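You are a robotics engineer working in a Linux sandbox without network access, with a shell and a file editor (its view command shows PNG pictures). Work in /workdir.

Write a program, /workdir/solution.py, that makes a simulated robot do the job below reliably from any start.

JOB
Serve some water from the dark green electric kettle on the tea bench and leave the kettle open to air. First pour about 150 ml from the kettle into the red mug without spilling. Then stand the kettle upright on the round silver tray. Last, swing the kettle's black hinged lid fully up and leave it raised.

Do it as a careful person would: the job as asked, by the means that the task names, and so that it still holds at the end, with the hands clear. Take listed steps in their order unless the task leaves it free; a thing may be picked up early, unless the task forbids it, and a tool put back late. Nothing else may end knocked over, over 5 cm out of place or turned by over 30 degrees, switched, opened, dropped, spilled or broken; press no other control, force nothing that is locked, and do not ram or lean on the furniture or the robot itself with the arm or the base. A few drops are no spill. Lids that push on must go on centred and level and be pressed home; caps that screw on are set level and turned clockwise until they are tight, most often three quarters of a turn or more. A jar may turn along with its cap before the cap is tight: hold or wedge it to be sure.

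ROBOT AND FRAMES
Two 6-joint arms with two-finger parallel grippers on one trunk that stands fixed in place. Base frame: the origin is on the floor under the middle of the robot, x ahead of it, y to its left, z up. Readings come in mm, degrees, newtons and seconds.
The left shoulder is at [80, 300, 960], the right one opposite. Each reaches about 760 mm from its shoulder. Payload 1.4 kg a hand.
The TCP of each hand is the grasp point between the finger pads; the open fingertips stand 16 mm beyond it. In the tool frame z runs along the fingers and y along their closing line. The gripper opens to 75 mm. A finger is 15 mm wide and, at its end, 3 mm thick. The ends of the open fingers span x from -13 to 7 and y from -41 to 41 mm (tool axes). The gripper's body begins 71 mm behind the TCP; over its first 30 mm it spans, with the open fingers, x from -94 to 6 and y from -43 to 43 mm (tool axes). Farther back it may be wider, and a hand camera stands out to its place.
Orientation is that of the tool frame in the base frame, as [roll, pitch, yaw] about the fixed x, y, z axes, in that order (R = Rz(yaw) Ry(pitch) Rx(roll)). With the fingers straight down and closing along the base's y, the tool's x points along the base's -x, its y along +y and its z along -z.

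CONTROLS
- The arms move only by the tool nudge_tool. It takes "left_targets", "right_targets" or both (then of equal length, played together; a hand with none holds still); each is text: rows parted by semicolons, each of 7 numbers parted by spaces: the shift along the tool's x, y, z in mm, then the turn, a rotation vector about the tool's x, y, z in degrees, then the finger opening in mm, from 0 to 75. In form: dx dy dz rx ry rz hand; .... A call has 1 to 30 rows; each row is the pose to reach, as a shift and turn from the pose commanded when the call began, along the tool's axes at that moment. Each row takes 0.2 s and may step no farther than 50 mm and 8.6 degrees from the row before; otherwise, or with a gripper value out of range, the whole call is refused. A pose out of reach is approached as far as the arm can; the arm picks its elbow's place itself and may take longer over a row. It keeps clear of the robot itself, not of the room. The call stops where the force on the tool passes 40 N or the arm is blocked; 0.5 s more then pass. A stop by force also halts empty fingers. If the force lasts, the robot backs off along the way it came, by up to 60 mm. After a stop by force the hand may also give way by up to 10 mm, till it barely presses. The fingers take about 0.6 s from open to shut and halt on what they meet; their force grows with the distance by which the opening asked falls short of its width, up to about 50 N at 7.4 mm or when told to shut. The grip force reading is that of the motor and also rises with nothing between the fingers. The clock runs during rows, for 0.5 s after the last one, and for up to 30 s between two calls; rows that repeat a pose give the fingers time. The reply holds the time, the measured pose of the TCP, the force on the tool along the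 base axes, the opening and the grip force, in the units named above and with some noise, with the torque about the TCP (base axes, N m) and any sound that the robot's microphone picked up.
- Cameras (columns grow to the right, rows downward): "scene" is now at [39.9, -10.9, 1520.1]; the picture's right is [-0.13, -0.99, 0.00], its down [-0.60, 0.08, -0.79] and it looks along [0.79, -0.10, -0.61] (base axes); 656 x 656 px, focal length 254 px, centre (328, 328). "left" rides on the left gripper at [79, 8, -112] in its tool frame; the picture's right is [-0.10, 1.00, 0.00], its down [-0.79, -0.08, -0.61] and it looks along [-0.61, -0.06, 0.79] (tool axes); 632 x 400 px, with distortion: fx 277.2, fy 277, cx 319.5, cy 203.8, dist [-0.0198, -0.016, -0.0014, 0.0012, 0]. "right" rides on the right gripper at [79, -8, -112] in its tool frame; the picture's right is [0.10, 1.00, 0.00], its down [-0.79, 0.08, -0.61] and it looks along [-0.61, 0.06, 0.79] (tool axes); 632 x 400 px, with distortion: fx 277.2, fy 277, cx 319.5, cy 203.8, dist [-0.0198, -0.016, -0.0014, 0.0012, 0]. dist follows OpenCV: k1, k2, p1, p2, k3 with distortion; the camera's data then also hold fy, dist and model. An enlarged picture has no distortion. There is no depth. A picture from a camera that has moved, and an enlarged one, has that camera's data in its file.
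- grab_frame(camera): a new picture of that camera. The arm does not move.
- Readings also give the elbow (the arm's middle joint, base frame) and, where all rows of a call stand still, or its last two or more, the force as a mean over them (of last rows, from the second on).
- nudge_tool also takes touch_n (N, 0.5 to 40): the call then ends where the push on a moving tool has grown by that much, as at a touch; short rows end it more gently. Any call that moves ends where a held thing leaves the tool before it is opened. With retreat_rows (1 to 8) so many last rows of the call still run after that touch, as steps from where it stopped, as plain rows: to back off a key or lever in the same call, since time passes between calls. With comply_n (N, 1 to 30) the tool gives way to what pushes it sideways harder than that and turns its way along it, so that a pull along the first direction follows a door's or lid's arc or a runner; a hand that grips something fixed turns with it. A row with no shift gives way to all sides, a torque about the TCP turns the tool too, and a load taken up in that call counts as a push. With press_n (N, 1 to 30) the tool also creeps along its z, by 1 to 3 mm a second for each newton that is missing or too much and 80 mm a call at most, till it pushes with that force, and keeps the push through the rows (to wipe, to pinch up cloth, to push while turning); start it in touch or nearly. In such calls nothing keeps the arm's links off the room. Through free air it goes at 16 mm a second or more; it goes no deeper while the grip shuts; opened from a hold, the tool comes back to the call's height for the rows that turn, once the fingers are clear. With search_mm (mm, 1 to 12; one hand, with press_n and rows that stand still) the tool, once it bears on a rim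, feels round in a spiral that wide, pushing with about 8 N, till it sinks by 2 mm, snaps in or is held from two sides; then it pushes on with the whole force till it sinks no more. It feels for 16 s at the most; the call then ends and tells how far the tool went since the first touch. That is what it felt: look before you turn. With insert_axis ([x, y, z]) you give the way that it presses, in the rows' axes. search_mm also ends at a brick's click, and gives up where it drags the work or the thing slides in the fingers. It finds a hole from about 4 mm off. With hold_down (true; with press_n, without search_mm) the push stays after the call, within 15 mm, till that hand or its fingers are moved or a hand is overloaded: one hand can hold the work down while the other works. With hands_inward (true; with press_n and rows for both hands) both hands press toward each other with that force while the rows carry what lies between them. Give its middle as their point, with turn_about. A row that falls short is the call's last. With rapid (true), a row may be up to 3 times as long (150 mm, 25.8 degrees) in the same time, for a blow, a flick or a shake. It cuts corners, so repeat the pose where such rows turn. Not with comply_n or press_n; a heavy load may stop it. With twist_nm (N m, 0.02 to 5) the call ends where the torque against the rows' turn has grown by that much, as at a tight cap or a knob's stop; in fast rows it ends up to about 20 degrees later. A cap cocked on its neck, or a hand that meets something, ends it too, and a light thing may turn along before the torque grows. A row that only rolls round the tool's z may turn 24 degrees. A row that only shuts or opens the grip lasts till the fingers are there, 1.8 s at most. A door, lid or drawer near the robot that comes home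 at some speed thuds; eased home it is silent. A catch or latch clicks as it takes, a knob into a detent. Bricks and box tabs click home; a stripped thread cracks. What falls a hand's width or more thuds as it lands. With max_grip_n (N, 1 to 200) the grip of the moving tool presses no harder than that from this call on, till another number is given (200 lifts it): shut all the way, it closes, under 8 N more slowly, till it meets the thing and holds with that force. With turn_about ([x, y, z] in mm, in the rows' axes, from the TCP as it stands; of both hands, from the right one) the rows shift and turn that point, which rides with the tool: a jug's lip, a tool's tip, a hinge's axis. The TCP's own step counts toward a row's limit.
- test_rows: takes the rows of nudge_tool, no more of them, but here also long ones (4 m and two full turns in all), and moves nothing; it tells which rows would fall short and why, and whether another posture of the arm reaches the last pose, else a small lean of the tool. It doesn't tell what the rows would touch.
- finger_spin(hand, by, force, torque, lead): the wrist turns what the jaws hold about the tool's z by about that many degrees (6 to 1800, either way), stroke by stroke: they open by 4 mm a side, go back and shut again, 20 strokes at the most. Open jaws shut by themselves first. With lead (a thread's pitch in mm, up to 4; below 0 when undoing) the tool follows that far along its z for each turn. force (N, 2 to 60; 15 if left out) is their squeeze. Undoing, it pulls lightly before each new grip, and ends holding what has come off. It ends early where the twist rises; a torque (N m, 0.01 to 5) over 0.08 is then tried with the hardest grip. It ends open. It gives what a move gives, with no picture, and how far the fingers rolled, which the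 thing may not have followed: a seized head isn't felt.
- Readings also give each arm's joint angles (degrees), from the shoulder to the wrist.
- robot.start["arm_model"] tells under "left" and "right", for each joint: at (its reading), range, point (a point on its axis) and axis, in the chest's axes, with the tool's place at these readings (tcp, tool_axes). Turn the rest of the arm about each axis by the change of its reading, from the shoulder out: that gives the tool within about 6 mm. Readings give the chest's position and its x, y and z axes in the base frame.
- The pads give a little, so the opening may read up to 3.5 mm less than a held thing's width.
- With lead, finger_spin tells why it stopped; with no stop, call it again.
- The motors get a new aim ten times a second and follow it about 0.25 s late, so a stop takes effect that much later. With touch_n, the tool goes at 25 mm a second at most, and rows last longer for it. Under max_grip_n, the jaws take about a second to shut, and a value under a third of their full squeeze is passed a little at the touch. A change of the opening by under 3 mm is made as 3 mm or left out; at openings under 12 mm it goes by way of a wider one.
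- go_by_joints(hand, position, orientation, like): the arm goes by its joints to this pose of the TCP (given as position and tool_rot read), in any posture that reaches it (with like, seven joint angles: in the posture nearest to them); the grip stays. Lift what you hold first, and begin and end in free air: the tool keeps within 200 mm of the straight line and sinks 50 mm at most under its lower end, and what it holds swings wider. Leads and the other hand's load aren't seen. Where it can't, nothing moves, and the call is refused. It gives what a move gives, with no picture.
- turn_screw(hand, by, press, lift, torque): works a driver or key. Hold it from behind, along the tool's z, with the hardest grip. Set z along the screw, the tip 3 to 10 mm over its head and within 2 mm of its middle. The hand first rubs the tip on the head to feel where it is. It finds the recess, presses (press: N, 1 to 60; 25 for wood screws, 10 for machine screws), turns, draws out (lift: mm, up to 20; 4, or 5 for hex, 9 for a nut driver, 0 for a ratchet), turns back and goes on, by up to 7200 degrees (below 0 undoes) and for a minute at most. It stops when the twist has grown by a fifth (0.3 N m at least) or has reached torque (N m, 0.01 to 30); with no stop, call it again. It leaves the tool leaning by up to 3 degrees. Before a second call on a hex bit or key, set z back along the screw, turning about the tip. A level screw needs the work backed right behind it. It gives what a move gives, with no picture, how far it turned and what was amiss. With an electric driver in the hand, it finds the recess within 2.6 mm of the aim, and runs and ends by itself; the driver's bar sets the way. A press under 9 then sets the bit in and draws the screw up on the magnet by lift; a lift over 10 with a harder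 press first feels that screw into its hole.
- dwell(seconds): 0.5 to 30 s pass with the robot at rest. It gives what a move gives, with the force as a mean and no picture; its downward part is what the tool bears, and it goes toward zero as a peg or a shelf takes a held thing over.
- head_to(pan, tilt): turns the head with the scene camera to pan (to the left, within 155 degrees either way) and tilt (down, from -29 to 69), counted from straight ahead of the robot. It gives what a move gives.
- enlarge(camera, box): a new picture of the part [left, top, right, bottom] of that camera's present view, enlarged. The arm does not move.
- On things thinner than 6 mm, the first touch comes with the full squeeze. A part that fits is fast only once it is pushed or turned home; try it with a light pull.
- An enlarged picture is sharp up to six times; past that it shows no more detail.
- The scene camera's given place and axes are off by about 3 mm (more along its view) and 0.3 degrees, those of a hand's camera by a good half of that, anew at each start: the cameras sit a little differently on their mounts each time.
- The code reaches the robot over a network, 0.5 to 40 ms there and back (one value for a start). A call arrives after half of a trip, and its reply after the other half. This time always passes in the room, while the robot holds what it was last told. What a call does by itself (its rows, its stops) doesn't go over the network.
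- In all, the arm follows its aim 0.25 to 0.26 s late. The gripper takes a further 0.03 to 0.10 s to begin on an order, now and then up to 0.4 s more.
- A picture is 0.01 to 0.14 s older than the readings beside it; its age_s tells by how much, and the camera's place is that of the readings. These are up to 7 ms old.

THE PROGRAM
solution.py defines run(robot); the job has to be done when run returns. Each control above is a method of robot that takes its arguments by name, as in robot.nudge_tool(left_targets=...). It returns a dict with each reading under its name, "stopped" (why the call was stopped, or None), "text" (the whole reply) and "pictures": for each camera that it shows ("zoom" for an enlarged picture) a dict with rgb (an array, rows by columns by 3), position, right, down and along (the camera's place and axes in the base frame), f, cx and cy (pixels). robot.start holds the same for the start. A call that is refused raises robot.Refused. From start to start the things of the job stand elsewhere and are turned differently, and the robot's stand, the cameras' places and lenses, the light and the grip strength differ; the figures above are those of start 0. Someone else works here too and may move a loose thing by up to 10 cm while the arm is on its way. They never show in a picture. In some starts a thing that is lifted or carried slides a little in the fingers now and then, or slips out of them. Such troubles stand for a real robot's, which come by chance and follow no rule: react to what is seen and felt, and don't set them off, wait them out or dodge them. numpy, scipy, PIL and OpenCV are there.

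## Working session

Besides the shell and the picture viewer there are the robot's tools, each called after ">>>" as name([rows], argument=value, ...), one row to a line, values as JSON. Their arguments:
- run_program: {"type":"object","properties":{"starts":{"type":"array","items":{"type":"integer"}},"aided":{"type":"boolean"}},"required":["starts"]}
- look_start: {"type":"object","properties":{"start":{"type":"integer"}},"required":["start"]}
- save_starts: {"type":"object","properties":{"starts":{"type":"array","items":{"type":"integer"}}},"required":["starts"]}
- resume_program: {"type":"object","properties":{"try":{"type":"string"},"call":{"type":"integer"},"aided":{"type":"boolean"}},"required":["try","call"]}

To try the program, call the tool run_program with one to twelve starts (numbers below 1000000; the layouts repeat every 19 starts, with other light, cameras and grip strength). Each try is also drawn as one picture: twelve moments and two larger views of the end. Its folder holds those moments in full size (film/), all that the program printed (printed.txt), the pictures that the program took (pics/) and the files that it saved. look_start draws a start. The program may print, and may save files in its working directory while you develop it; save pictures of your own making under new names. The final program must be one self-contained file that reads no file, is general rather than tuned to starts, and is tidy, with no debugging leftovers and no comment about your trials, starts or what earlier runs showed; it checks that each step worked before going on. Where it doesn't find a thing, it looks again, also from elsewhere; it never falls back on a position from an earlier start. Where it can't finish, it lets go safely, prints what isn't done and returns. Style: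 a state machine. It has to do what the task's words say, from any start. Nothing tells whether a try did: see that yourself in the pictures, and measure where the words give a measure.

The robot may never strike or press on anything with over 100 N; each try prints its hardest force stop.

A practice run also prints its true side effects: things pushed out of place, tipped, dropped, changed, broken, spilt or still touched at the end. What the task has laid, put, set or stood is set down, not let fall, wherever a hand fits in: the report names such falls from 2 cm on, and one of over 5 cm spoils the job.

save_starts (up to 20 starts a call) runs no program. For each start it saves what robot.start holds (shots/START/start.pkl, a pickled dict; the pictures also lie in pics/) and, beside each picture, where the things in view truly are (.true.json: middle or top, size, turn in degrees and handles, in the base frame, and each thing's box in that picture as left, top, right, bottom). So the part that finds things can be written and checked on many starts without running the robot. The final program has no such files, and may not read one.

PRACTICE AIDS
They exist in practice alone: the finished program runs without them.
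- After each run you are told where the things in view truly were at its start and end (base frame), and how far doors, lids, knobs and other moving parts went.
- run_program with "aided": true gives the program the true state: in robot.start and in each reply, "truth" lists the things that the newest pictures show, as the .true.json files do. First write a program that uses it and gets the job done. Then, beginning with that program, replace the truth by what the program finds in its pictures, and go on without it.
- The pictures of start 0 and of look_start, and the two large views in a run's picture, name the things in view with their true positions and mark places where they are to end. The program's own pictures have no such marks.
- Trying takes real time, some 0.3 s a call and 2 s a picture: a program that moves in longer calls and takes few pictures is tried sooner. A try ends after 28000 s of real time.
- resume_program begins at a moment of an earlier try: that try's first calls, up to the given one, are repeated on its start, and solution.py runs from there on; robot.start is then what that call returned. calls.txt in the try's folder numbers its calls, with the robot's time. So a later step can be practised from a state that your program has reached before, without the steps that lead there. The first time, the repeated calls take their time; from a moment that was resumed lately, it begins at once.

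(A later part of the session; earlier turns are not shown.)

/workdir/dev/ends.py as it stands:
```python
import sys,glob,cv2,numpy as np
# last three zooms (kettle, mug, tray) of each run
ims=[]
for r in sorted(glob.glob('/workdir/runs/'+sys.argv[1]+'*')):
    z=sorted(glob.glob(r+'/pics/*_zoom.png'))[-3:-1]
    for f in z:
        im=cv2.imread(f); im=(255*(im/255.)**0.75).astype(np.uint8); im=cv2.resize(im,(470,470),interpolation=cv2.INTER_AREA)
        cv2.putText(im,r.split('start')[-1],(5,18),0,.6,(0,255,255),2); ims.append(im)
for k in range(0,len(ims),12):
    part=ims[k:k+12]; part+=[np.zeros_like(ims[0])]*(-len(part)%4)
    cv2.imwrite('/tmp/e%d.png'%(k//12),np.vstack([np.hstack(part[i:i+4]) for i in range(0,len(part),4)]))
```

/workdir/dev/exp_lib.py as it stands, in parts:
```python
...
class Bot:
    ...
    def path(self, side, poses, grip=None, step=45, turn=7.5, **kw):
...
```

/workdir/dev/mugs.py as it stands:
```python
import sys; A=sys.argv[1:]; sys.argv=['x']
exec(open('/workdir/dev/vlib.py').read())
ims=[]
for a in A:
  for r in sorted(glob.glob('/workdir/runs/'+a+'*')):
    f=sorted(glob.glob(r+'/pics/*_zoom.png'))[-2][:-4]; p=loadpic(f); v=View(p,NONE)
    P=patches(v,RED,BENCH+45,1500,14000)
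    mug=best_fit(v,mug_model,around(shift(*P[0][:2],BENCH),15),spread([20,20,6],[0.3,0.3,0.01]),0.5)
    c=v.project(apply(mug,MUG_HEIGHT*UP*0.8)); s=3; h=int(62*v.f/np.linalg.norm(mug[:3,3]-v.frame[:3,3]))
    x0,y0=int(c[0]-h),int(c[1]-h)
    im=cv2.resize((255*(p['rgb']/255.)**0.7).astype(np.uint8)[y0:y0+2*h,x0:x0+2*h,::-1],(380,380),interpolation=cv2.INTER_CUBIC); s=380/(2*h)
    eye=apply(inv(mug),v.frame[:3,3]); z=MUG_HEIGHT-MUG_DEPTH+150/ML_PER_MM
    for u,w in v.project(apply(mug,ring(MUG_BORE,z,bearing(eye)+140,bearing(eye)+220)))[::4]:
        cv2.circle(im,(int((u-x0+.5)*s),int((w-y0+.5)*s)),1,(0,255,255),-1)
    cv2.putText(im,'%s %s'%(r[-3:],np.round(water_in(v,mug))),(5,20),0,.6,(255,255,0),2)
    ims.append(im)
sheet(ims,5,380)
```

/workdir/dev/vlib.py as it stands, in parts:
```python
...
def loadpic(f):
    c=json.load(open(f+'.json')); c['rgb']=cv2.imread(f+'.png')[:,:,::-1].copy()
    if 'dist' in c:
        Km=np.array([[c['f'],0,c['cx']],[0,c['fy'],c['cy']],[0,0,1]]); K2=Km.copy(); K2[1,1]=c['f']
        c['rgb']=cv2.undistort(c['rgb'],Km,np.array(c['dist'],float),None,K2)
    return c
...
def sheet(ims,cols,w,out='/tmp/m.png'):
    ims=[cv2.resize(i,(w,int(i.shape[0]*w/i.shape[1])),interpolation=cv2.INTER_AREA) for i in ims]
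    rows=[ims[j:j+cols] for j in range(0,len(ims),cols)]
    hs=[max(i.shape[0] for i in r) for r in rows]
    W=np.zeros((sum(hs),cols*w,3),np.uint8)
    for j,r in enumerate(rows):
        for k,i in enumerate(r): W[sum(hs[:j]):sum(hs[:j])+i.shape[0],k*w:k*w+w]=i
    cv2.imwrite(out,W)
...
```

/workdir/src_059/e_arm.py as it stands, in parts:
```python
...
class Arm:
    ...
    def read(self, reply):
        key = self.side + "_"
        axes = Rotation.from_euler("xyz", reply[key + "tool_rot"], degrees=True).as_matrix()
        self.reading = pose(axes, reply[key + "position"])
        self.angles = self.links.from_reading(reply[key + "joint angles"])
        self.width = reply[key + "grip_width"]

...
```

>>> run_program(starts=[290,291,292,293,294,295,296,297,298])

```text
start 290: the program ran to its end; ended at 351 s after 232 calls; force stops 0; side effects: none; picture: runs/060_start290/film.png
truly, at the start (base frame, mm): kettle middle [457.0, 227.0, 1018.0], turned -163.0 degrees; mug middle [526.0, -318.0, 969.0], turned 71.0 degrees; serving tray top [494.0, -93.0, 922.0], turned 14.0 degrees; kettle lid middle [484.0, 234.0, 1119.0], turned to -0.0 degrees (shut 0.0, open 82.0); kettle switch middle [406.0, 312.0, 942.0], turned to -0.0 degrees (shut 0.0, open 14.0); saucer middle [670.0, 230.0, 928.0], turned -115.0 degrees; tokens drawer middle [528.0, -380.0, 764.0], slid to 0.0 (shut 0.0, open 336.0); spoons drawer middle [528.0, 71.0, 764.0], slid to 0.0 (shut 0.0, open 336.0); tea glass middle [660.0, -430.0, 966.0], turned 150.0 degrees; serving tray middle [494.0, -93.0, 930.0], turned 14.0 degrees
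truly, at the end (base frame, mm): kettle middle [484.0, -116.0, 1022.0], turned -108.0 degrees; mug middle [526.0, -318.0, 969.0], turned 71.0 degrees; serving tray top [494.0, -93.0, 922.0], turned 14.0 degrees; kettle lid middle [478.0, -137.0, 1180.0], turned to 81.8 degrees (shut 0.0, open 82.0); kettle switch middle [385.0, -109.0, 946.0], turned to 0.0 degrees (shut 0.0, open 14.0)
truly, parts that move: kettle lid turns from 0 (shut) to 82 (open) degrees: -0 at the start, -0 to 82 on the way, 81.8 at the end; kettle switch turns from 0 (shut) to 14 (open) degrees: -0 at the start, -0 to -0 on the way, 0 at the end; tokens drawer slides from 0 (shut) to 336 (open) mm: 0 at the start, 0 to 0 on the way, 0 at the end; spoons drawer slides from 0 (shut) to 336 (open) mm: 0 at the start, 0 to 0 on the way, 0 at the end; sugar plunger slides from 0 (shut) to 12 (open) mm: -0 at the start, -0 to -0 on the way, -0 at the end; coffee plunger slides from 0 (shut) to 12 (open) mm: -0 at the start, -0 to -0 on the way, -0 at the end
Done: about 144 ml poured.

start 291: the program ran to its end; ended at 306 s after 206 calls; force stops 0; side effects: none; picture: runs/060_start291/film.png
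truly, at the start (base frame, mm): kettle middle [500.0, 199.0, 1018.0], turned -90.0 degrees; mug middle [473.0, -250.0, 969.0], turned 158.0 degrees; serving tray top [500.0, -10.0, 922.0], turned 0.0 degrees; kettle lid middle [501.0, 227.0, 1119.0], turned to -0.0 degrees (shut 0.0, open 82.0); kettle switch middle [403.0, 175.0, 942.0], turned to -0.0 degrees (shut 0.0, open 14.0); saucer middle [620.0, 330.0, 928.0], turned -115.0 degrees; spoons drawer middle [478.0, 171.0, 764.0], slid to 0.0 (shut 0.0, open 336.0); serving tray middle [500.0, -10.0, 930.0], turned 0.0 degrees; tea glass middle [610.0, -330.0, 966.0], turned 150.0 degrees; tokens drawer middle [478.0, -280.0, 764.0], slid to 0.0 (shut 0.0, open 336.0); coffee cup middle [731.0, 280.0, 948.0], turned -180.0 degrees; coffee pot middle [693.0, 438.0, 972.0], turned -65.0 degrees
truly, at the end (base frame, mm): kettle middle [487.0, -36.0, 1022.0], turned -110.0 degrees; mug middle [473.0, -250.0, 969.0], turned 158.0 degrees; serving tray top [500.0, -10.0, 922.0], turned 0.0 degrees; kettle lid middle [480.0, -57.0, 1180.0], turned to 81.8 degrees (shut 0.0, open 82.0)
truly, parts that move: kettle lid turns from 0 (shut) to 82 (open) degrees: -0 at the start, -0 to 82 on the way, 81.8 at the end; kettle switch turns from 0 (shut) to 14 (open) degrees: -0 at the start, -0 to -0 on the way, 0 at the end; spoons drawer slides from 0 (shut) to 336 (open) mm: 0 at the start, 0 to 0 on the way, 0 at the end; tokens drawer slides from 0 (shut) to 336 (open) mm: 0 at the start, 0 to 0 on the way, 0 at the end; coffee plate dial turns from 0 (shut) to 160 (open) degrees: 0 at the start, 0 to 0 on the way, 0 at the end; coffee plunger slides from 0 (shut) to 12 (open) mm: -0 at the start, -0 to -0 on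 the way, -0 at the end; sugar plunger slides from 0 (shut) to 12 (open) mm: -0 at the start, -0 to -0 on the way, -0 at the end; tea plunger slides from 0 (shut) to 12 (open) mm: -0 at the start, -0 to -0 on the way, -0 at the end
Done: about 147 ml poured.

start 292: the program ran to its end; ended at 345 s after 238 calls; force stops 0; side effects: none; picture: runs/060_start292/film.png
truly, at the start (base frame, mm): kettle middle [525.0, 274.0, 1018.0], turned -178.0 degrees; mug middle [599.0, -282.0, 969.0], turned 17.0 degrees; serving tray top [650.0, -60.0, 922.0], turned 0.0 degrees; kettle lid middle [553.0, 274.0, 1119.0], turned to -0.0 degrees (shut 0.0, open 82.0); kettle switch middle [497.0, 370.0, 942.0], turned to -0.0 degrees (shut 0.0, open 14.0); tokens drawer middle [628.0, -330.0, 764.0], slid to 0.0 (shut 0.0, open 336.0); spoons drawer middle [628.0, 121.0, 764.0], slid to 0.0 (shut 0.0, open 336.0); saucer middle [770.0, 280.0, 928.0], turned -115.0 degrees; serving tray middle [650.0, -60.0, 930.0], turned 0.0 degrees
truly, at the end (base frame, mm): kettle middle [611.0, -83.0, 1022.0], turned -123.0 degrees; mug middle [599.0, -282.0, 969.0], turned 17.0 degrees; kettle lid middle [599.0, -101.0, 1180.0], turned to 81.8 degrees (shut 0.0, open 82.0)
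truly, parts that move: kettle lid turns from 0 (shut) to 82 (open) degrees: -0 at the start, -0 to 81.8 on the way, 81.8 at the end; kettle switch turns from 0 (shut) to 14 (open) degrees: -0 at the start, -0 to -0 on the way, 0 at the end; tokens drawer slides from 0 (shut) to 336 (open) mm: 0 at the start, 0 to 0 on the way, 0 at the end; spoons drawer slides from 0 (shut) to 336 (open) mm: 0 at the start, 0 to 0 on the way, 0 at the end; sugar plunger slides from 0 (shut) to 12 (open) mm: -0 at the start, -0 to -0 on the way, -0 at the end; coffee plunger slides from 0 (shut) to 12 (open) mm: -0 at the start, -0 to -0 on the way, -0 at the end; tea plunger slides from 0 (shut) to 12 (open) mm: -0 at the start, -0 to -0 on the way, -0 at the end
Done: about 140 ml poured.

start 293: the program ran to its end; ended at 397 s after 253 calls; force stops 0; side effects: none; picture: runs/060_start293/film.png
truly, at the start (base frame, mm): kettle middle [438.0, 260.0, 1018.0], turned 166.0 degrees; mug middle [485.0, -309.0, 969.0], turned -87.0 degrees; serving tray top [488.0, -102.0, 922.0], turned -85.0 degrees; kettle lid middle [466.0, 253.0, 1119.0], turned to -0.0 degrees (shut 0.0, open 82.0); kettle switch middle [438.0, 360.0, 942.0], turned to -0.0 degrees (shut 0.0, open 14.0); saucer middle [670.0, 330.0, 928.0], turned -115.0 degrees; spoons drawer middle [528.0, 171.0, 764.0], slid to 0.0 (shut 0.0, open 336.0); tokens drawer middle [528.0, -280.0, 764.0], slid to 0.0 (shut 0.0, open 336.0)
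truly, at the end (base frame, mm): kettle middle [472.0, -125.0, 1022.0], turned -110.0 degrees; mug middle [485.0, -309.0, 969.0], turned -87.0 degrees; serving tray top [488.0, -102.0, 922.0], turned -85.0 degrees; kettle lid middle [465.0, -146.0, 1180.0], turned to 82.0 degrees (shut 0.0, open 82.0)
truly, parts that move: kettle lid turns from 0 (shut) to 82 (open) degrees: -0 at the start, -0 to 82 on the way, 82 at the end; kettle switch turns from 0 (shut) to 14 (open) degrees: -0 at the start, -0 to -0 on the way, 0 at the end; spoons drawer slides from 0 (shut) to 336 (open) mm: 0 at the start, 0 to 0 on the way, 0 at the end; tokens drawer slides from 0 (shut) to 336 (open) mm: 0 at the start, 0 to 0 on the way, 0 at the end; sugar plunger slides from 0 (shut) to 12 (open) mm: -0 at the start, -0 to -0 on the way, -0 at the end; tea plunger slides from 0 (shut) to 12 (open) mm: -0 at the start, -0 to -0 on the way, -0 at the end
Done: about 142 ml poured.

start 294: the program ran to its end; ended at 459 s after 315 calls; force stops 0; side effects: none; picture: runs/060_start294/film.png
truly, at the start (base frame, mm): kettle middle [443.0, 250.0, 1018.0], turned 92.0 degrees; mug middle [485.0, -245.0, 969.0], turned 179.0 degrees; serving tray top [438.0, -21.0, 922.0], turned 100.0 degrees; kettle lid middle [443.0, 222.0, 1119.0], turned to -0.0 degrees (shut 0.0, open 82.0); kettle switch middle [539.0, 277.0, 942.0], turned to -0.0 degrees (shut 0.0, open 14.0); saucer middle [670.0, 280.0, 928.0], turned -115.0 degrees; tokens drawer middle [528.0, -330.0, 764.0], slid to 0.0 (shut 0.0, open 336.0); serving tray middle [438.0, -21.0, 930.0], turned 100.0 degrees; spoons drawer middle [528.0, 121.0, 764.0], slid to 0.0 (shut 0.0, open 336.0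); tea glass middle [660.0, -380.0, 966.0], turned 150.0 degrees
truly, at the end (base frame, mm): kettle middle [436.0, -50.0, 1022.0], turned -96.0 degrees; mug middle [485.0, -245.0, 969.0], turned 178.0 degrees; serving tray top [438.0, -21.0, 922.0], turned 100.0 degrees; kettle lid middle [434.0, -72.0, 1180.0], turned to 82.0 degrees (shut 0.0, open 82.0)
truly, parts that move: kettle lid turns from 0 (shut) to 82 (open) degrees: -0 at the start, -0 to 82 on the way, 82 at the end; kettle switch turns from 0 (shut) to 14 (open) degrees: -0 at the start, -0 to -0 on the way, 0 at the end; tokens drawer slides from 0 (shut) to 336 (open) mm: 0 at the start, 0 to 0 on the way, 0 at the end; spoons drawer slides from 0 (shut) to 336 (open) mm: 0 at the start, 0 to 0 on the way, 0 at the end; gas knob turns from 0 (shut) to 160 (open) degrees: 0 at the start, 0 to 0 on the way, 0 at the end; coffee plate dial turns from 0 (shut) to 160 (open) degrees: 0 at the start, 0 to 0 on the way, 0 at the end
Done: about 149 ml poured.

start 295: the program ran to its end; ended at 339 s after 224 calls; force stops 0; side effects: none; picture: runs/060_start295/film.png
truly, at the start (base frame, mm): kettle middle [502.0, 139.0, 1018.0], turned -174.0 degrees; mug middle [530.0, -331.0, 969.0], turned 140.0 degrees; serving tray top [600.0, -110.0, 922.0], turned 0.0 degrees; kettle lid middle [530.0, 141.0, 1119.0], turned to -0.0 degrees (shut 0.0, open 82.0); kettle switch middle [469.0, 233.0, 942.0], turned to -0.0 degrees (shut 0.0, open 14.0); tokens drawer middle [578.0, -380.0, 764.0], slid to 0.0 (shut 0.0, open 336.0); serving tray middle [600.0, -110.0, 930.0], turned 0.0 degrees; spoons drawer middle [578.0, 71.0, 764.0], slid to 0.0 (shut 0.0, open 336.0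); saucer middle [720.0, 230.0, 928.0], turned -115.0 degrees; tea glass middle [710.0, -430.0, 966.0], turned 150.0 degrees
truly, at the end (base frame, mm): kettle middle [568.0, -124.0, 1022.0], turned -127.0 degrees; mug middle [530.0, -331.0, 969.0], turned 140.0 degrees; kettle lid middle [556.0, -141.0, 1180.0], turned to 81.8 degrees (shut 0.0, open 82.0)
truly, parts that move: kettle lid turns from 0 (shut) to 82 (open) degrees: -0 at the start, -0 to 81.8 on the way, 81.8 at the end; kettle switch turns from 0 (shut) to 14 (open) degrees: -0 at the start, -0 to -0 on the way, 0 at the end; tokens drawer slides from 0 (shut) to 336 (open) mm: 0 at the start, 0 to 0 on the way, 0 at the end; spoons drawer slides from 0 (shut) to 336 (open) mm: 0 at the start, 0 to 0 on the way, 0 at the end; coffee plunger slides from 0 (shut) to 12 (open) mm: -0 at the start, -0 to -0 on the way, -0 at the end; sugar plunger slides from 0 (shut) to 12 (open) mm: -0 at the start, -0 to -0 on the way, -0 at the end; tea plunger slides from 0 (shut) to 12 (open) mm: -0 at the start, -0 to -0 on the way, -0 at the end
Done: about 142 ml poured.

start 296: the program ran to its end; ended at 298 s after 204 calls; force stops 0; side effects: none; picture: runs/060_start296/film.png
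truly, at the start (base frame, mm): kettle middle [550.0, 99.0, 1018.0], turned -90.0 degrees; mug middle [529.0, -373.0, 969.0], turned 49.0 degrees; serving tray top [550.0, -110.0, 922.0], turned 0.0 degrees; kettle lid middle [551.0, 127.0, 1119.0], turned to -0.0 degrees (shut 0.0, open 82.0); kettle switch middle [453.0, 75.0, 942.0], turned to -0.0 degrees (shut 0.0, open 14.0); saucer middle [670.0, 230.0, 928.0], turned -115.0 degrees; tokens drawer middle [528.0, -380.0, 764.0], slid to 0.0 (shut 0.0, open 336.0); spoons drawer middle [528.0, 71.0, 764.0], slid to 0.0 (shut 0.0, open 336.0); tea glass middle [660.0, -430.0, 966.0], turned 150.0 degrees
truly, at the end (base frame, mm): kettle middle [531.0, -136.0, 1022.0], turned -125.0 degrees; mug middle [529.0, -373.0, 969.0], turned 49.0 degrees; serving tray top [550.0, -110.0, 922.0], turned 0.0 degrees; kettle lid middle [519.0, -154.0, 1180.0], turned to 81.8 degrees (shut 0.0, open 82.0)
truly, parts that move: kettle lid turns from 0 (shut) to 82 (open) degrees: -0 at the start, -0 to 82 on the way, 81.8 at the end; kettle switch turns from 0 (shut) to 14 (open) degrees: -0 at the start, -0 to -0 on the way, 0 at the end; tokens drawer slides from 0 (shut) to 336 (open) mm: 0 at the start, 0 to 0 on the way, 0 at the end; spoons drawer slides from 0 (shut) to 336 (open) mm: 0 at the start, 0 to 0 on the way, 0 at the end; coffee plate dial turns from 0 (shut) to 160 (open) degrees: 0 at the start, 0 to 0 on the way, 0 at the end; coffee plunger slides from 0 (shut) to 12 (open) mm: -0 at the start, -0 to -0 on the way, -0 at the end; sugar plunger slides from 0 (shut) to 12 (open) mm: -0 at the start, -0 to -0 on the way, -0 at the end; tea plunger slides from 0 (shut) to 12 (open) mm: -0 at the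 start, -0 to -0 on the way, -0 at the end
Done: about 152 ml poured.

start 297: the program ran to its end; ended at 806 s after 632 calls; force stops 0; side effects: none; picture: runs/060_start297/film.png
truly, at the start (base frame, mm): kettle middle [568.0, 186.0, 1018.0], turned 176.0 degrees; mug middle [605.0, -427.0, 969.0], turned -124.0 degrees; serving tray top [610.0, -148.0, 922.0], turned 178.0 degrees; kettle lid middle [596.0, 184.0, 1119.0], turned to -0.0 degrees (shut 0.0, open 82.0); kettle switch middle [550.0, 284.0, 942.0], turned to -0.0 degrees (shut 0.0, open 14.0); serving tray middle [610.0, -148.0, 930.0], turned 178.0 degrees; tokens drawer middle [628.0, -430.0, 764.0], slid to 0.0 (shut 0.0, open 336.0); spoons drawer middle [628.0, 21.0, 764.0], slid to 0.0 (shut 0.0, open 336.0)
truly, at the end (base frame, mm): kettle middle [578.0, -156.0, 1022.0], turned -130.0 degrees; mug middle [605.0, -427.0, 969.0], turned -124.0 degrees; kettle lid middle [565.0, -173.0, 1180.0], turned to 81.9 degrees (shut 0.0, open 82.0)
truly, parts that move: kettle lid turns from 0 (shut) to 82 (open) degrees: -0 at the start, -0 to 81.9 on the way, 81.9 at the end; kettle switch turns from 0 (shut) to 14 (open) degrees: -0 at the start, -0 to -0 on the way, 0 at the end; tokens drawer slides from 0 (shut) to 336 (open) mm: 0 at the start, 0 to 0 on the way, 0 at the end; spoons drawer slides from 0 (shut) to 336 (open) mm: 0 at the start, 0 to 0 on the way, 0 at the end; gas knob turns from 0 (shut) to 160 (open) degrees: 0 at the start, 0 to 0 on the way, 0 at the end; coffee plate dial turns from 0 (shut) to 160 (open) degrees: 0 at the start, 0 to 0 on the way, 0 at the end; sugar plunger slides from 0 (shut) to 12 (open) mm: -0 at the start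, -0 to -0 on the way, -0 at the end; coffee plunger slides from 0 (shut) to 12 (open) mm: -0 at the start, -0 to -0 on the way, -0 at the end
Done: about 142 ml poured.

start 298: the program ran to its end; ended at 309 s after 203 calls; force stops 0; side effects: none; picture: runs/060_start298/film.png
truly, at the start (base frame, mm): kettle middle [550.0, 149.0, 1018.0], turned -90.0 degrees; mug middle [499.0, -343.0, 969.0], turned -150.0 degrees; serving tray top [426.0, -117.0, 922.0], turned -1.0 degrees; kettle lid middle [551.0, 177.0, 1119.0], turned to -0.0 degrees (shut 0.0, open 82.0); kettle switch middle [453.0, 125.0, 942.0], turned to -0.0 degrees (shut 0.0, open 14.0); saucer middle [670.0, 280.0, 928.0], turned -115.0 degrees; spoons drawer middle [528.0, 121.0, 764.0], slid to 0.0 (shut 0.0, open 336.0); serving tray middle [426.0, -117.0, 930.0], turned -1.0 degrees; tokens drawer middle [528.0, -330.0, 764.0], slid to 0.0 (shut 0.0, open 336.0); tea glass middle [660.0, -380.0, 966.0], turned 150.0 degrees
truly, at the end (base frame, mm): kettle middle [417.0, -150.0, 1022.0], turned -107.0 degrees; mug middle [499.0, -343.0, 969.0], turned -150.0 degrees; serving tray top [426.0, -117.0, 922.0], turned -1.0 degrees; kettle lid middle [412.0, -171.0, 1180.0], turned to 81.8 degrees (shut 0.0, open 82.0); kettle switch middle [318.0, -146.0, 946.0], turned to 0.0 degrees (shut 0.0, open 14.0)
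truly, parts that move: kettle lid turns from 0 (shut) to 82 (open) degrees: -0 at the start, -0 to 82 on the way, 81.8 at the end; kettle switch turns from 0 (shut) to 14 (open) degrees: -0 at the start, -0 to -0 on the way, 0 at the end; spoons drawer slides from 0 (shut) to 336 (open) mm: 0 at the start, 0 to 0 on the way, 0 at the end; tokens drawer slides from 0 (shut) to 336 (open) mm: 0 at the start, 0 to 0 on the way, 0 at the end; coffee plate dial turns from 0 (shut) to 160 (open) degrees: 0 at the start, 0 to 0 on the way, 0 at the end; coffee plunger slides from 0 (shut) to 12 (open) mm: -0 at the start, -0 to -0 on the way, -0 at the end; sugar plunger slides from 0 (shut) to 12 (open) mm: -0 at the start, -0 to -0 on the way, -0 at the end
Done: about 143 ml poured.
```

```bash
cd /workdir && python3 dev/mugs.py 060 && cp /tmp/m.png /tmp/mugs.png; python3 dev/ends.py 060; python3 dev/tight.py 060; grep -H Trouble runs/060*/printed.txt; cut -c1-110 runs/060_start297/calls.txt | awk '{print}' | sed -n '1,130p' | cut -c1-100 | head -5
```

```text
060_start290 steps [ 1  1  1  1  1  1  1  2  1  1  1  1  1  2 14 14 13 14 15 14 14] p97 216 251 last [144. 144.]
060_start291 steps [ 1  1  0  1  1  1  1  1  1  1  2  2  2  2  2 15 15 15 15 15 15 16] p97 186 251 last [149. 149.]
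060_start292 steps [ 1  1  1  1  1  1  1  1  1  1  1  1  1  1  1  1  6 13 14 14 13 12 13 14] p97 203 246 last [140. 140.]
060_start293 steps [ 1  1  1  1  1  1  1  1  1  1  1  1  1  1 12 15 16 15 15 15 15] p97 203 235 last [142. 142.]
060_start294 steps [ 1  1  1  1  1  1  1  1  1  1  1  1  1  1  2  3 14 14 13 13 13 13 14 14 14] p97 222 255 last [153. 153.]
060_start295 steps [ 1  1  1  1  1  1  1  2  1  2  1  1  2  2  2  2 13 13 13 14 14 14 15] p97 223 255 last [144. 144.]
060_start296 steps [ 1  1  1  1  1  1  1  1  1  1  1  1  1  1  1 13 14 14 13 15 16 16 16] p97 195 224 last [152. 152.]
060_start297 steps [ 1  1  1  1  1  1  1  1  1  1  1  1  1  1  1  1  1  1  1  1  1  1 12 12 13 14 14 14 16 15 15 15 15 15 16 15 15 15 15 15 15 15 15 15 15 15 15 15 15 15 15 15 15 15 15 15 15 15 15 15 15 15 15 15 15 15
 15 15 15 15 15 15 15 15 15 15 15 15 15 15 15 15 15 15 15 15 15 15 15 15 15 15 15 15 15 15 15 15 15 15 15 15 15 15 15 15 15 15 15 16 16 16] p97 234 255 last [142. 142.]
060_start298 steps [ 1  1  1  1  1  1  2  2  1  1  1  1  1  1  1 13 14 14 14 14 14] p97 227 255 last [143. 143.]
1 3.8 s nudge_tool
2 7.5 s nudge_tool
3 8.6 s head_to
4 8.6 s grab_frame
5 8.7 s enlarge
```

View /tmp/m.png

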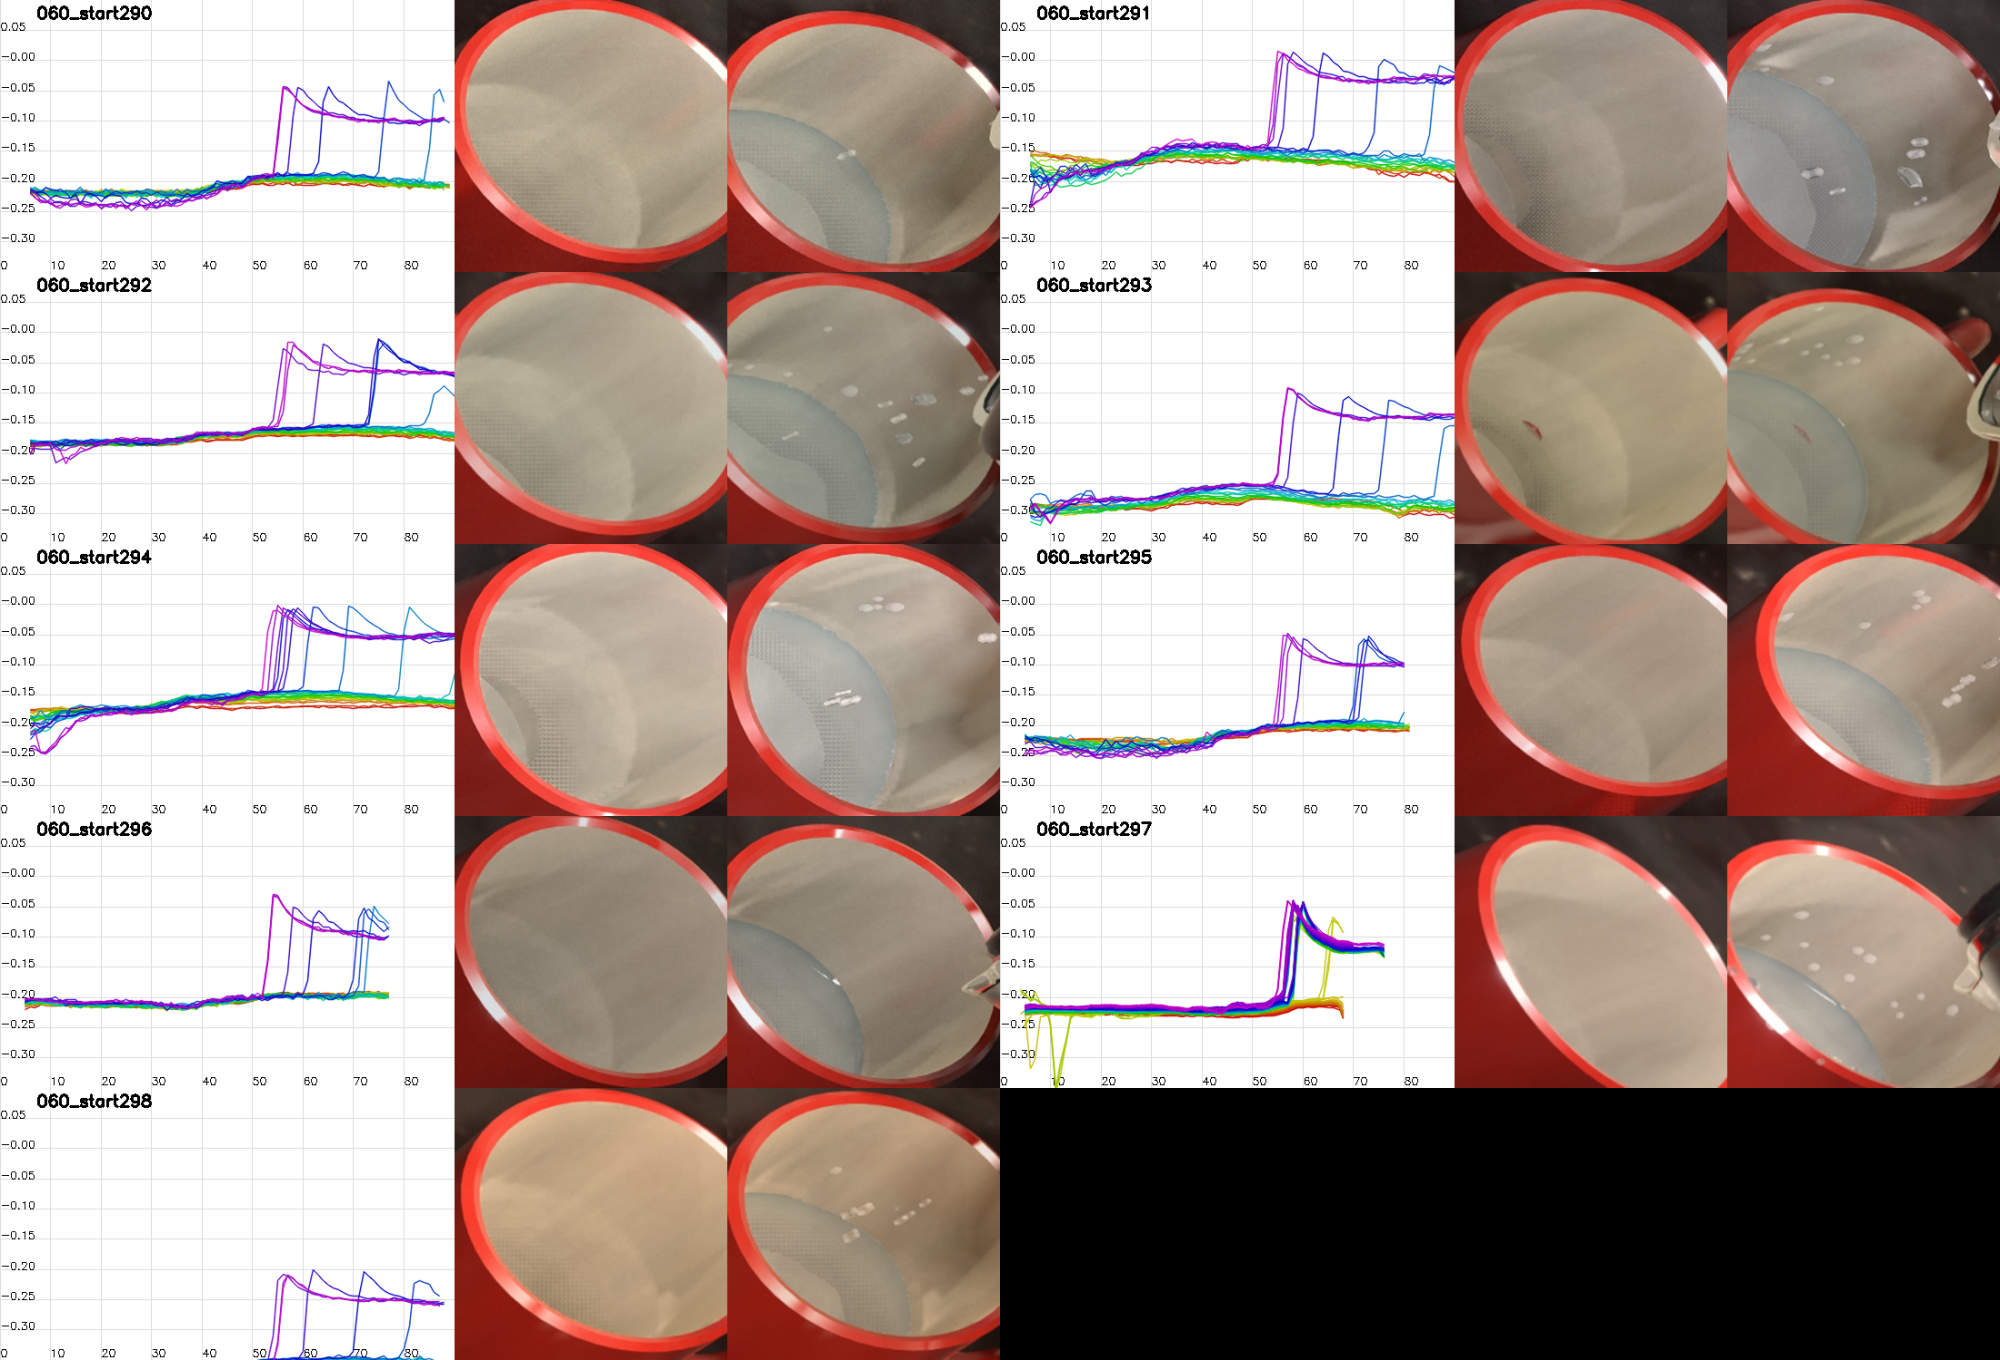

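View /workdir/runs/060_start297/film.png

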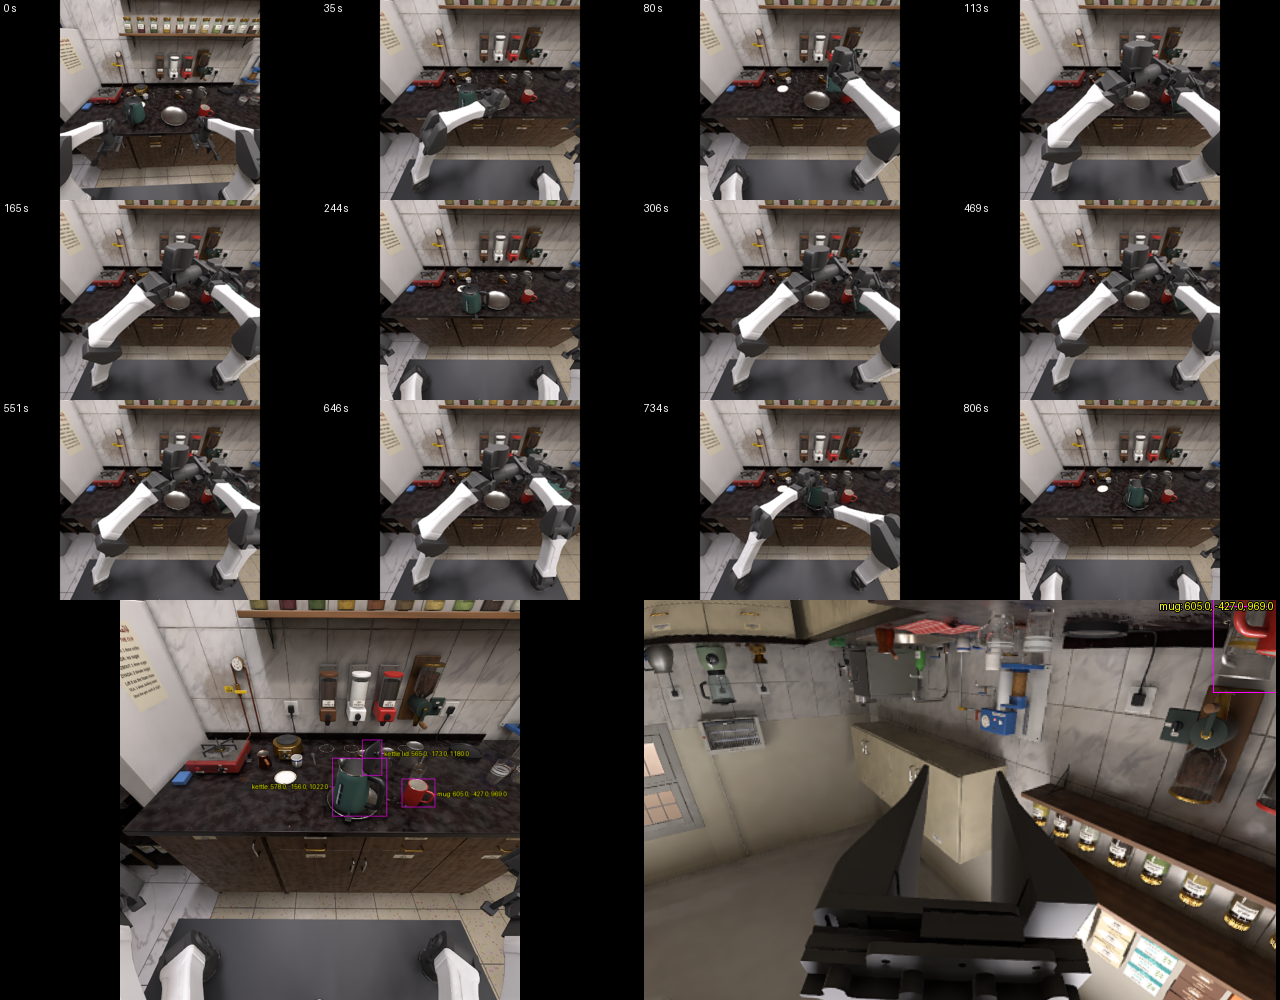

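```bash
cd /workdir && cat dev/tight.py; awk '{printf "%s:%s ",$1,$4}' runs/060_start297/calls.txt | cut -c1-3500 | sed 's/nudge_tool/n/g;s/enlarge/E/g'; ls runs/060_start297/pics/*.png | sed -n '15,75p' | xargs -n1 basename | tr '\n' ' '
```

```text
"""Profiles of the tight pictures of the mug's mouth."""
import sys; A=sys.argv[1:]; sys.argv=['x']
exec(open('/workdir/dev/vlib.py').read())
ims=[]
for r in [r for a in A for r in sorted(glob.glob('/workdir/runs/'+a+'*'))]:
    cur=[];st=[];top=[];mug=None;last=None
    fs=sorted(glob.glob(r+'/pics/*_zoom.json'))
    C=[json.load(open(f)) for f in fs]
    for k,f in enumerate(fs):
        if not(C[k]['position'][2]<1450 and C[k]['f']>1000): continue
        if C[k-1]['f']<1000:
            v=View(loadpic(fs[k-1][:-5]),NONE); w=View(loadpic(f[:-5]),NONE)
            mouth=w.on_level(w.size/2,BENCH+MUG_HEIGHT)
            G=[mug] if mug is not None else around(shift(*mouth[:2],BENCH),25)
            mug=best_fit(v,mug_model,G,spread(20,[4,4,0.01],MUG_HEIGHT*UP),0.3)
        p=loadpic(f[:-5]); v=View(p,NONE); dep,b=wall_colours(v,mug); cur.append((dep,b))
        st.append(max(b[i+1:i+4].mean()-b[max(0,i-4):i-1].mean() for i in range(12,len(b)-2)))
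        top.append(int(np.percentile(p['rgb'][...,0],97))); last=p['rgb']; W=water_in(v,mug)
        if len(cur)==1: first=last
    if last is None: continue
    print(r[-12:],'steps',np.round(np.array(st)*100).astype(int),'p97',min(top),max(top),'last',np.round(W))
    im=np.hstack([plot(cur,(0,90),(-0.35,0.1),W=500,H=300)]+[cv2.resize(x[:,118:514,::-1],(300,300)) for x in (first,last)])
    cv2.putText(im,r[-12:],(40,20),0,.6,(0,0,0),2); ims.append(im)
sheet(ims,2,1000 if len(ims)<11 else 800)
1:n 2:n 3:head_to 4:grab_frame 5:E 6:E 7:E 8:n 9:n 10:E 11:n 12:E 13:n 14:n 15:n 16:E 17:n 18:n 19:n 20:n 21:n 22:n 23:n 24:n 25:n 26:n 27:n 28:n 29:n 30:head_to 31:grab_frame 32:E 33:E 34:E 35:n 36:n 37:n 38:E 39:n 40:n 41:E 42:n 43:n 44:n 45:n 46:n 47:n 48:n 49:n 50:n 51:n 52:E 53:grab_frame 54:E 55:n 56:n 57:n 58:n 59:n 60:grab_frame 61:E 62:E 63:E 64:n 65:n 66:E 67:E 68:n 69:E 70:E 71:n 72:E 73:E 74:n 75:dwell 76:E 77:E 78:n 79:dwell 80:E 81:E 82:n 83:dwell 84:E 85:E 86:n 87:dwell 88:E 89:E 90:n 91:dwell 92:E 93:E 94:n 95:dwell 96:E 97:E 98:n 99:dwell 100:E 101:E 102:n 103:dwell 104:E 105:E 106:n 107:dwell 108:E 109:E 110:n 111:dwell 112:E 113:E 114:n 115:dwell 116:E 117:E 118:n 119:dwell 120:E 121:E 122:n 123:dwell 124:E 125:E 126:n 127:dwell 128:E 129:E 130:n 131:dwell 132:E 133:E 134:n 135:dwell 136:E 137:E 138:n 139:dwell 140:E 141:E 142:n 143:dwell 144:E 145:E 146:n 147:dwell 148:E 149:E 150:n 151:dwell 152:E 153:E 154:E 155:E 156:n 157:dwell 158:E 159:E 160:E 161:E 162:n 163:n 164:n 165:n 166:n 167:E 168:n 169:n 170:n 171:n 172:n 173:n 174:n 175:n 176:head_to 177:grab_frame 178:E 179:E 180:E 181:n 182:n 183:n 184:n 185:E 186:n 187:n 188:E 189:n 190:n 191:n 192:n 193:n 194:n 195:n 196:n 197:n 198:E 199:grab_frame 200:E 201:n 202:n 203:n 204:n 205:n 206:n 207:grab_frame 208:E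 209:E 210:E 211:n 212:n 213:E 214:E 215:n 216:E 217:E 218:n 219:E 220:E 221:n 222:dwell 223:E 224:E 225:n 226:dwell 227:E 228:E 229:n 230:dwell 231:E 232:E 233:n 234:dwell 235:E 236:E 237:n 238:dwell 239:E 240:E 241:n 242:dwell 243:E 244:E 245:n 246:dwell 247:E 248:E 249:n 250:dwell 251:E 252:E 253:n 254:dwell 255:E 256:E 257:n 258:dwell 259:E 260:E 261:n 262:dwell 263:E 264:E 265:n 266:dwell 267:E 268:E 269:n 270:dwell 271:E 272:E 273:n 274:dwell 275:E 276
046_zoom.png 050_zoom.png 064_zoom.png 065_scene.png 066_zoom.png 073_scene.png 074_zoom.png 075_zoom.png 076_zoom.png 079_zoom.png 080_zoom.png 083_zoom.png 084_zoom.png 086_zoom.png 087_zoom.png 091_zoom.png 092_zoom.png 096_zoom.png 097_zoom.png 100_zoom.png 101_zoom.png 105_zoom.png 106_zoom.png 110_zoom.png 111_zoom.png 114_zoom.png 115_zoom.png 119_zoom.png 120_zoom.png 123_zoom.png 124_zoom.png 128_zoom.png 129_zoom.png 132_zoom.png 133_zoom.png 137_zoom.png 138_zoom.png 141_zoom.png 142_zoom.png 146_zoom.png 147_zoom.png 150_zoom.png 151_zoom.png 155_zoom.png 156_zoom.png 159_zoom.png 160_zoom.png 164_zoom.png 165_zoom.png 168_zoom.png 169_zoom.png 172_zoom.png 173_zoom.png 177_zoom.png 178_zoom.png 179_zoom.png 180_zoom.png 183_zoom.png 184_zoom.png 185_zoom.png 186_zoom.png 
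```

```bash
cd /workdir && cat > /tmp/q.py <<'E'
exec(open('/workdir/dev/vlib.py').read())
r='/workdir/runs/060_start297/pics/'
ims=[]
for n in ('155','159','164','168','172','177','183','184'):
    p=loadpic(r+n+'_zoom'); im=(255*(p['rgb']/255.)**0.7).astype(np.uint8)[:,:,::-1].copy()
    cv2.putText(im,n,(5,20),0,.7,(0,255,255),2); ims.append(im)
fs=sorted(glob.glob(r+'*_zoom.png'))
print([os.path.basename(f)[:3] for f in fs][60:80])
sheet(ims,3,640)
E
python3 /tmp/q.py
```

```text
['177', '178', '179', '180', '183', '184', '185', '186', '194', '207', '208', '209', '214', '218', '229', '231', '240', '241', '242', '245']
```

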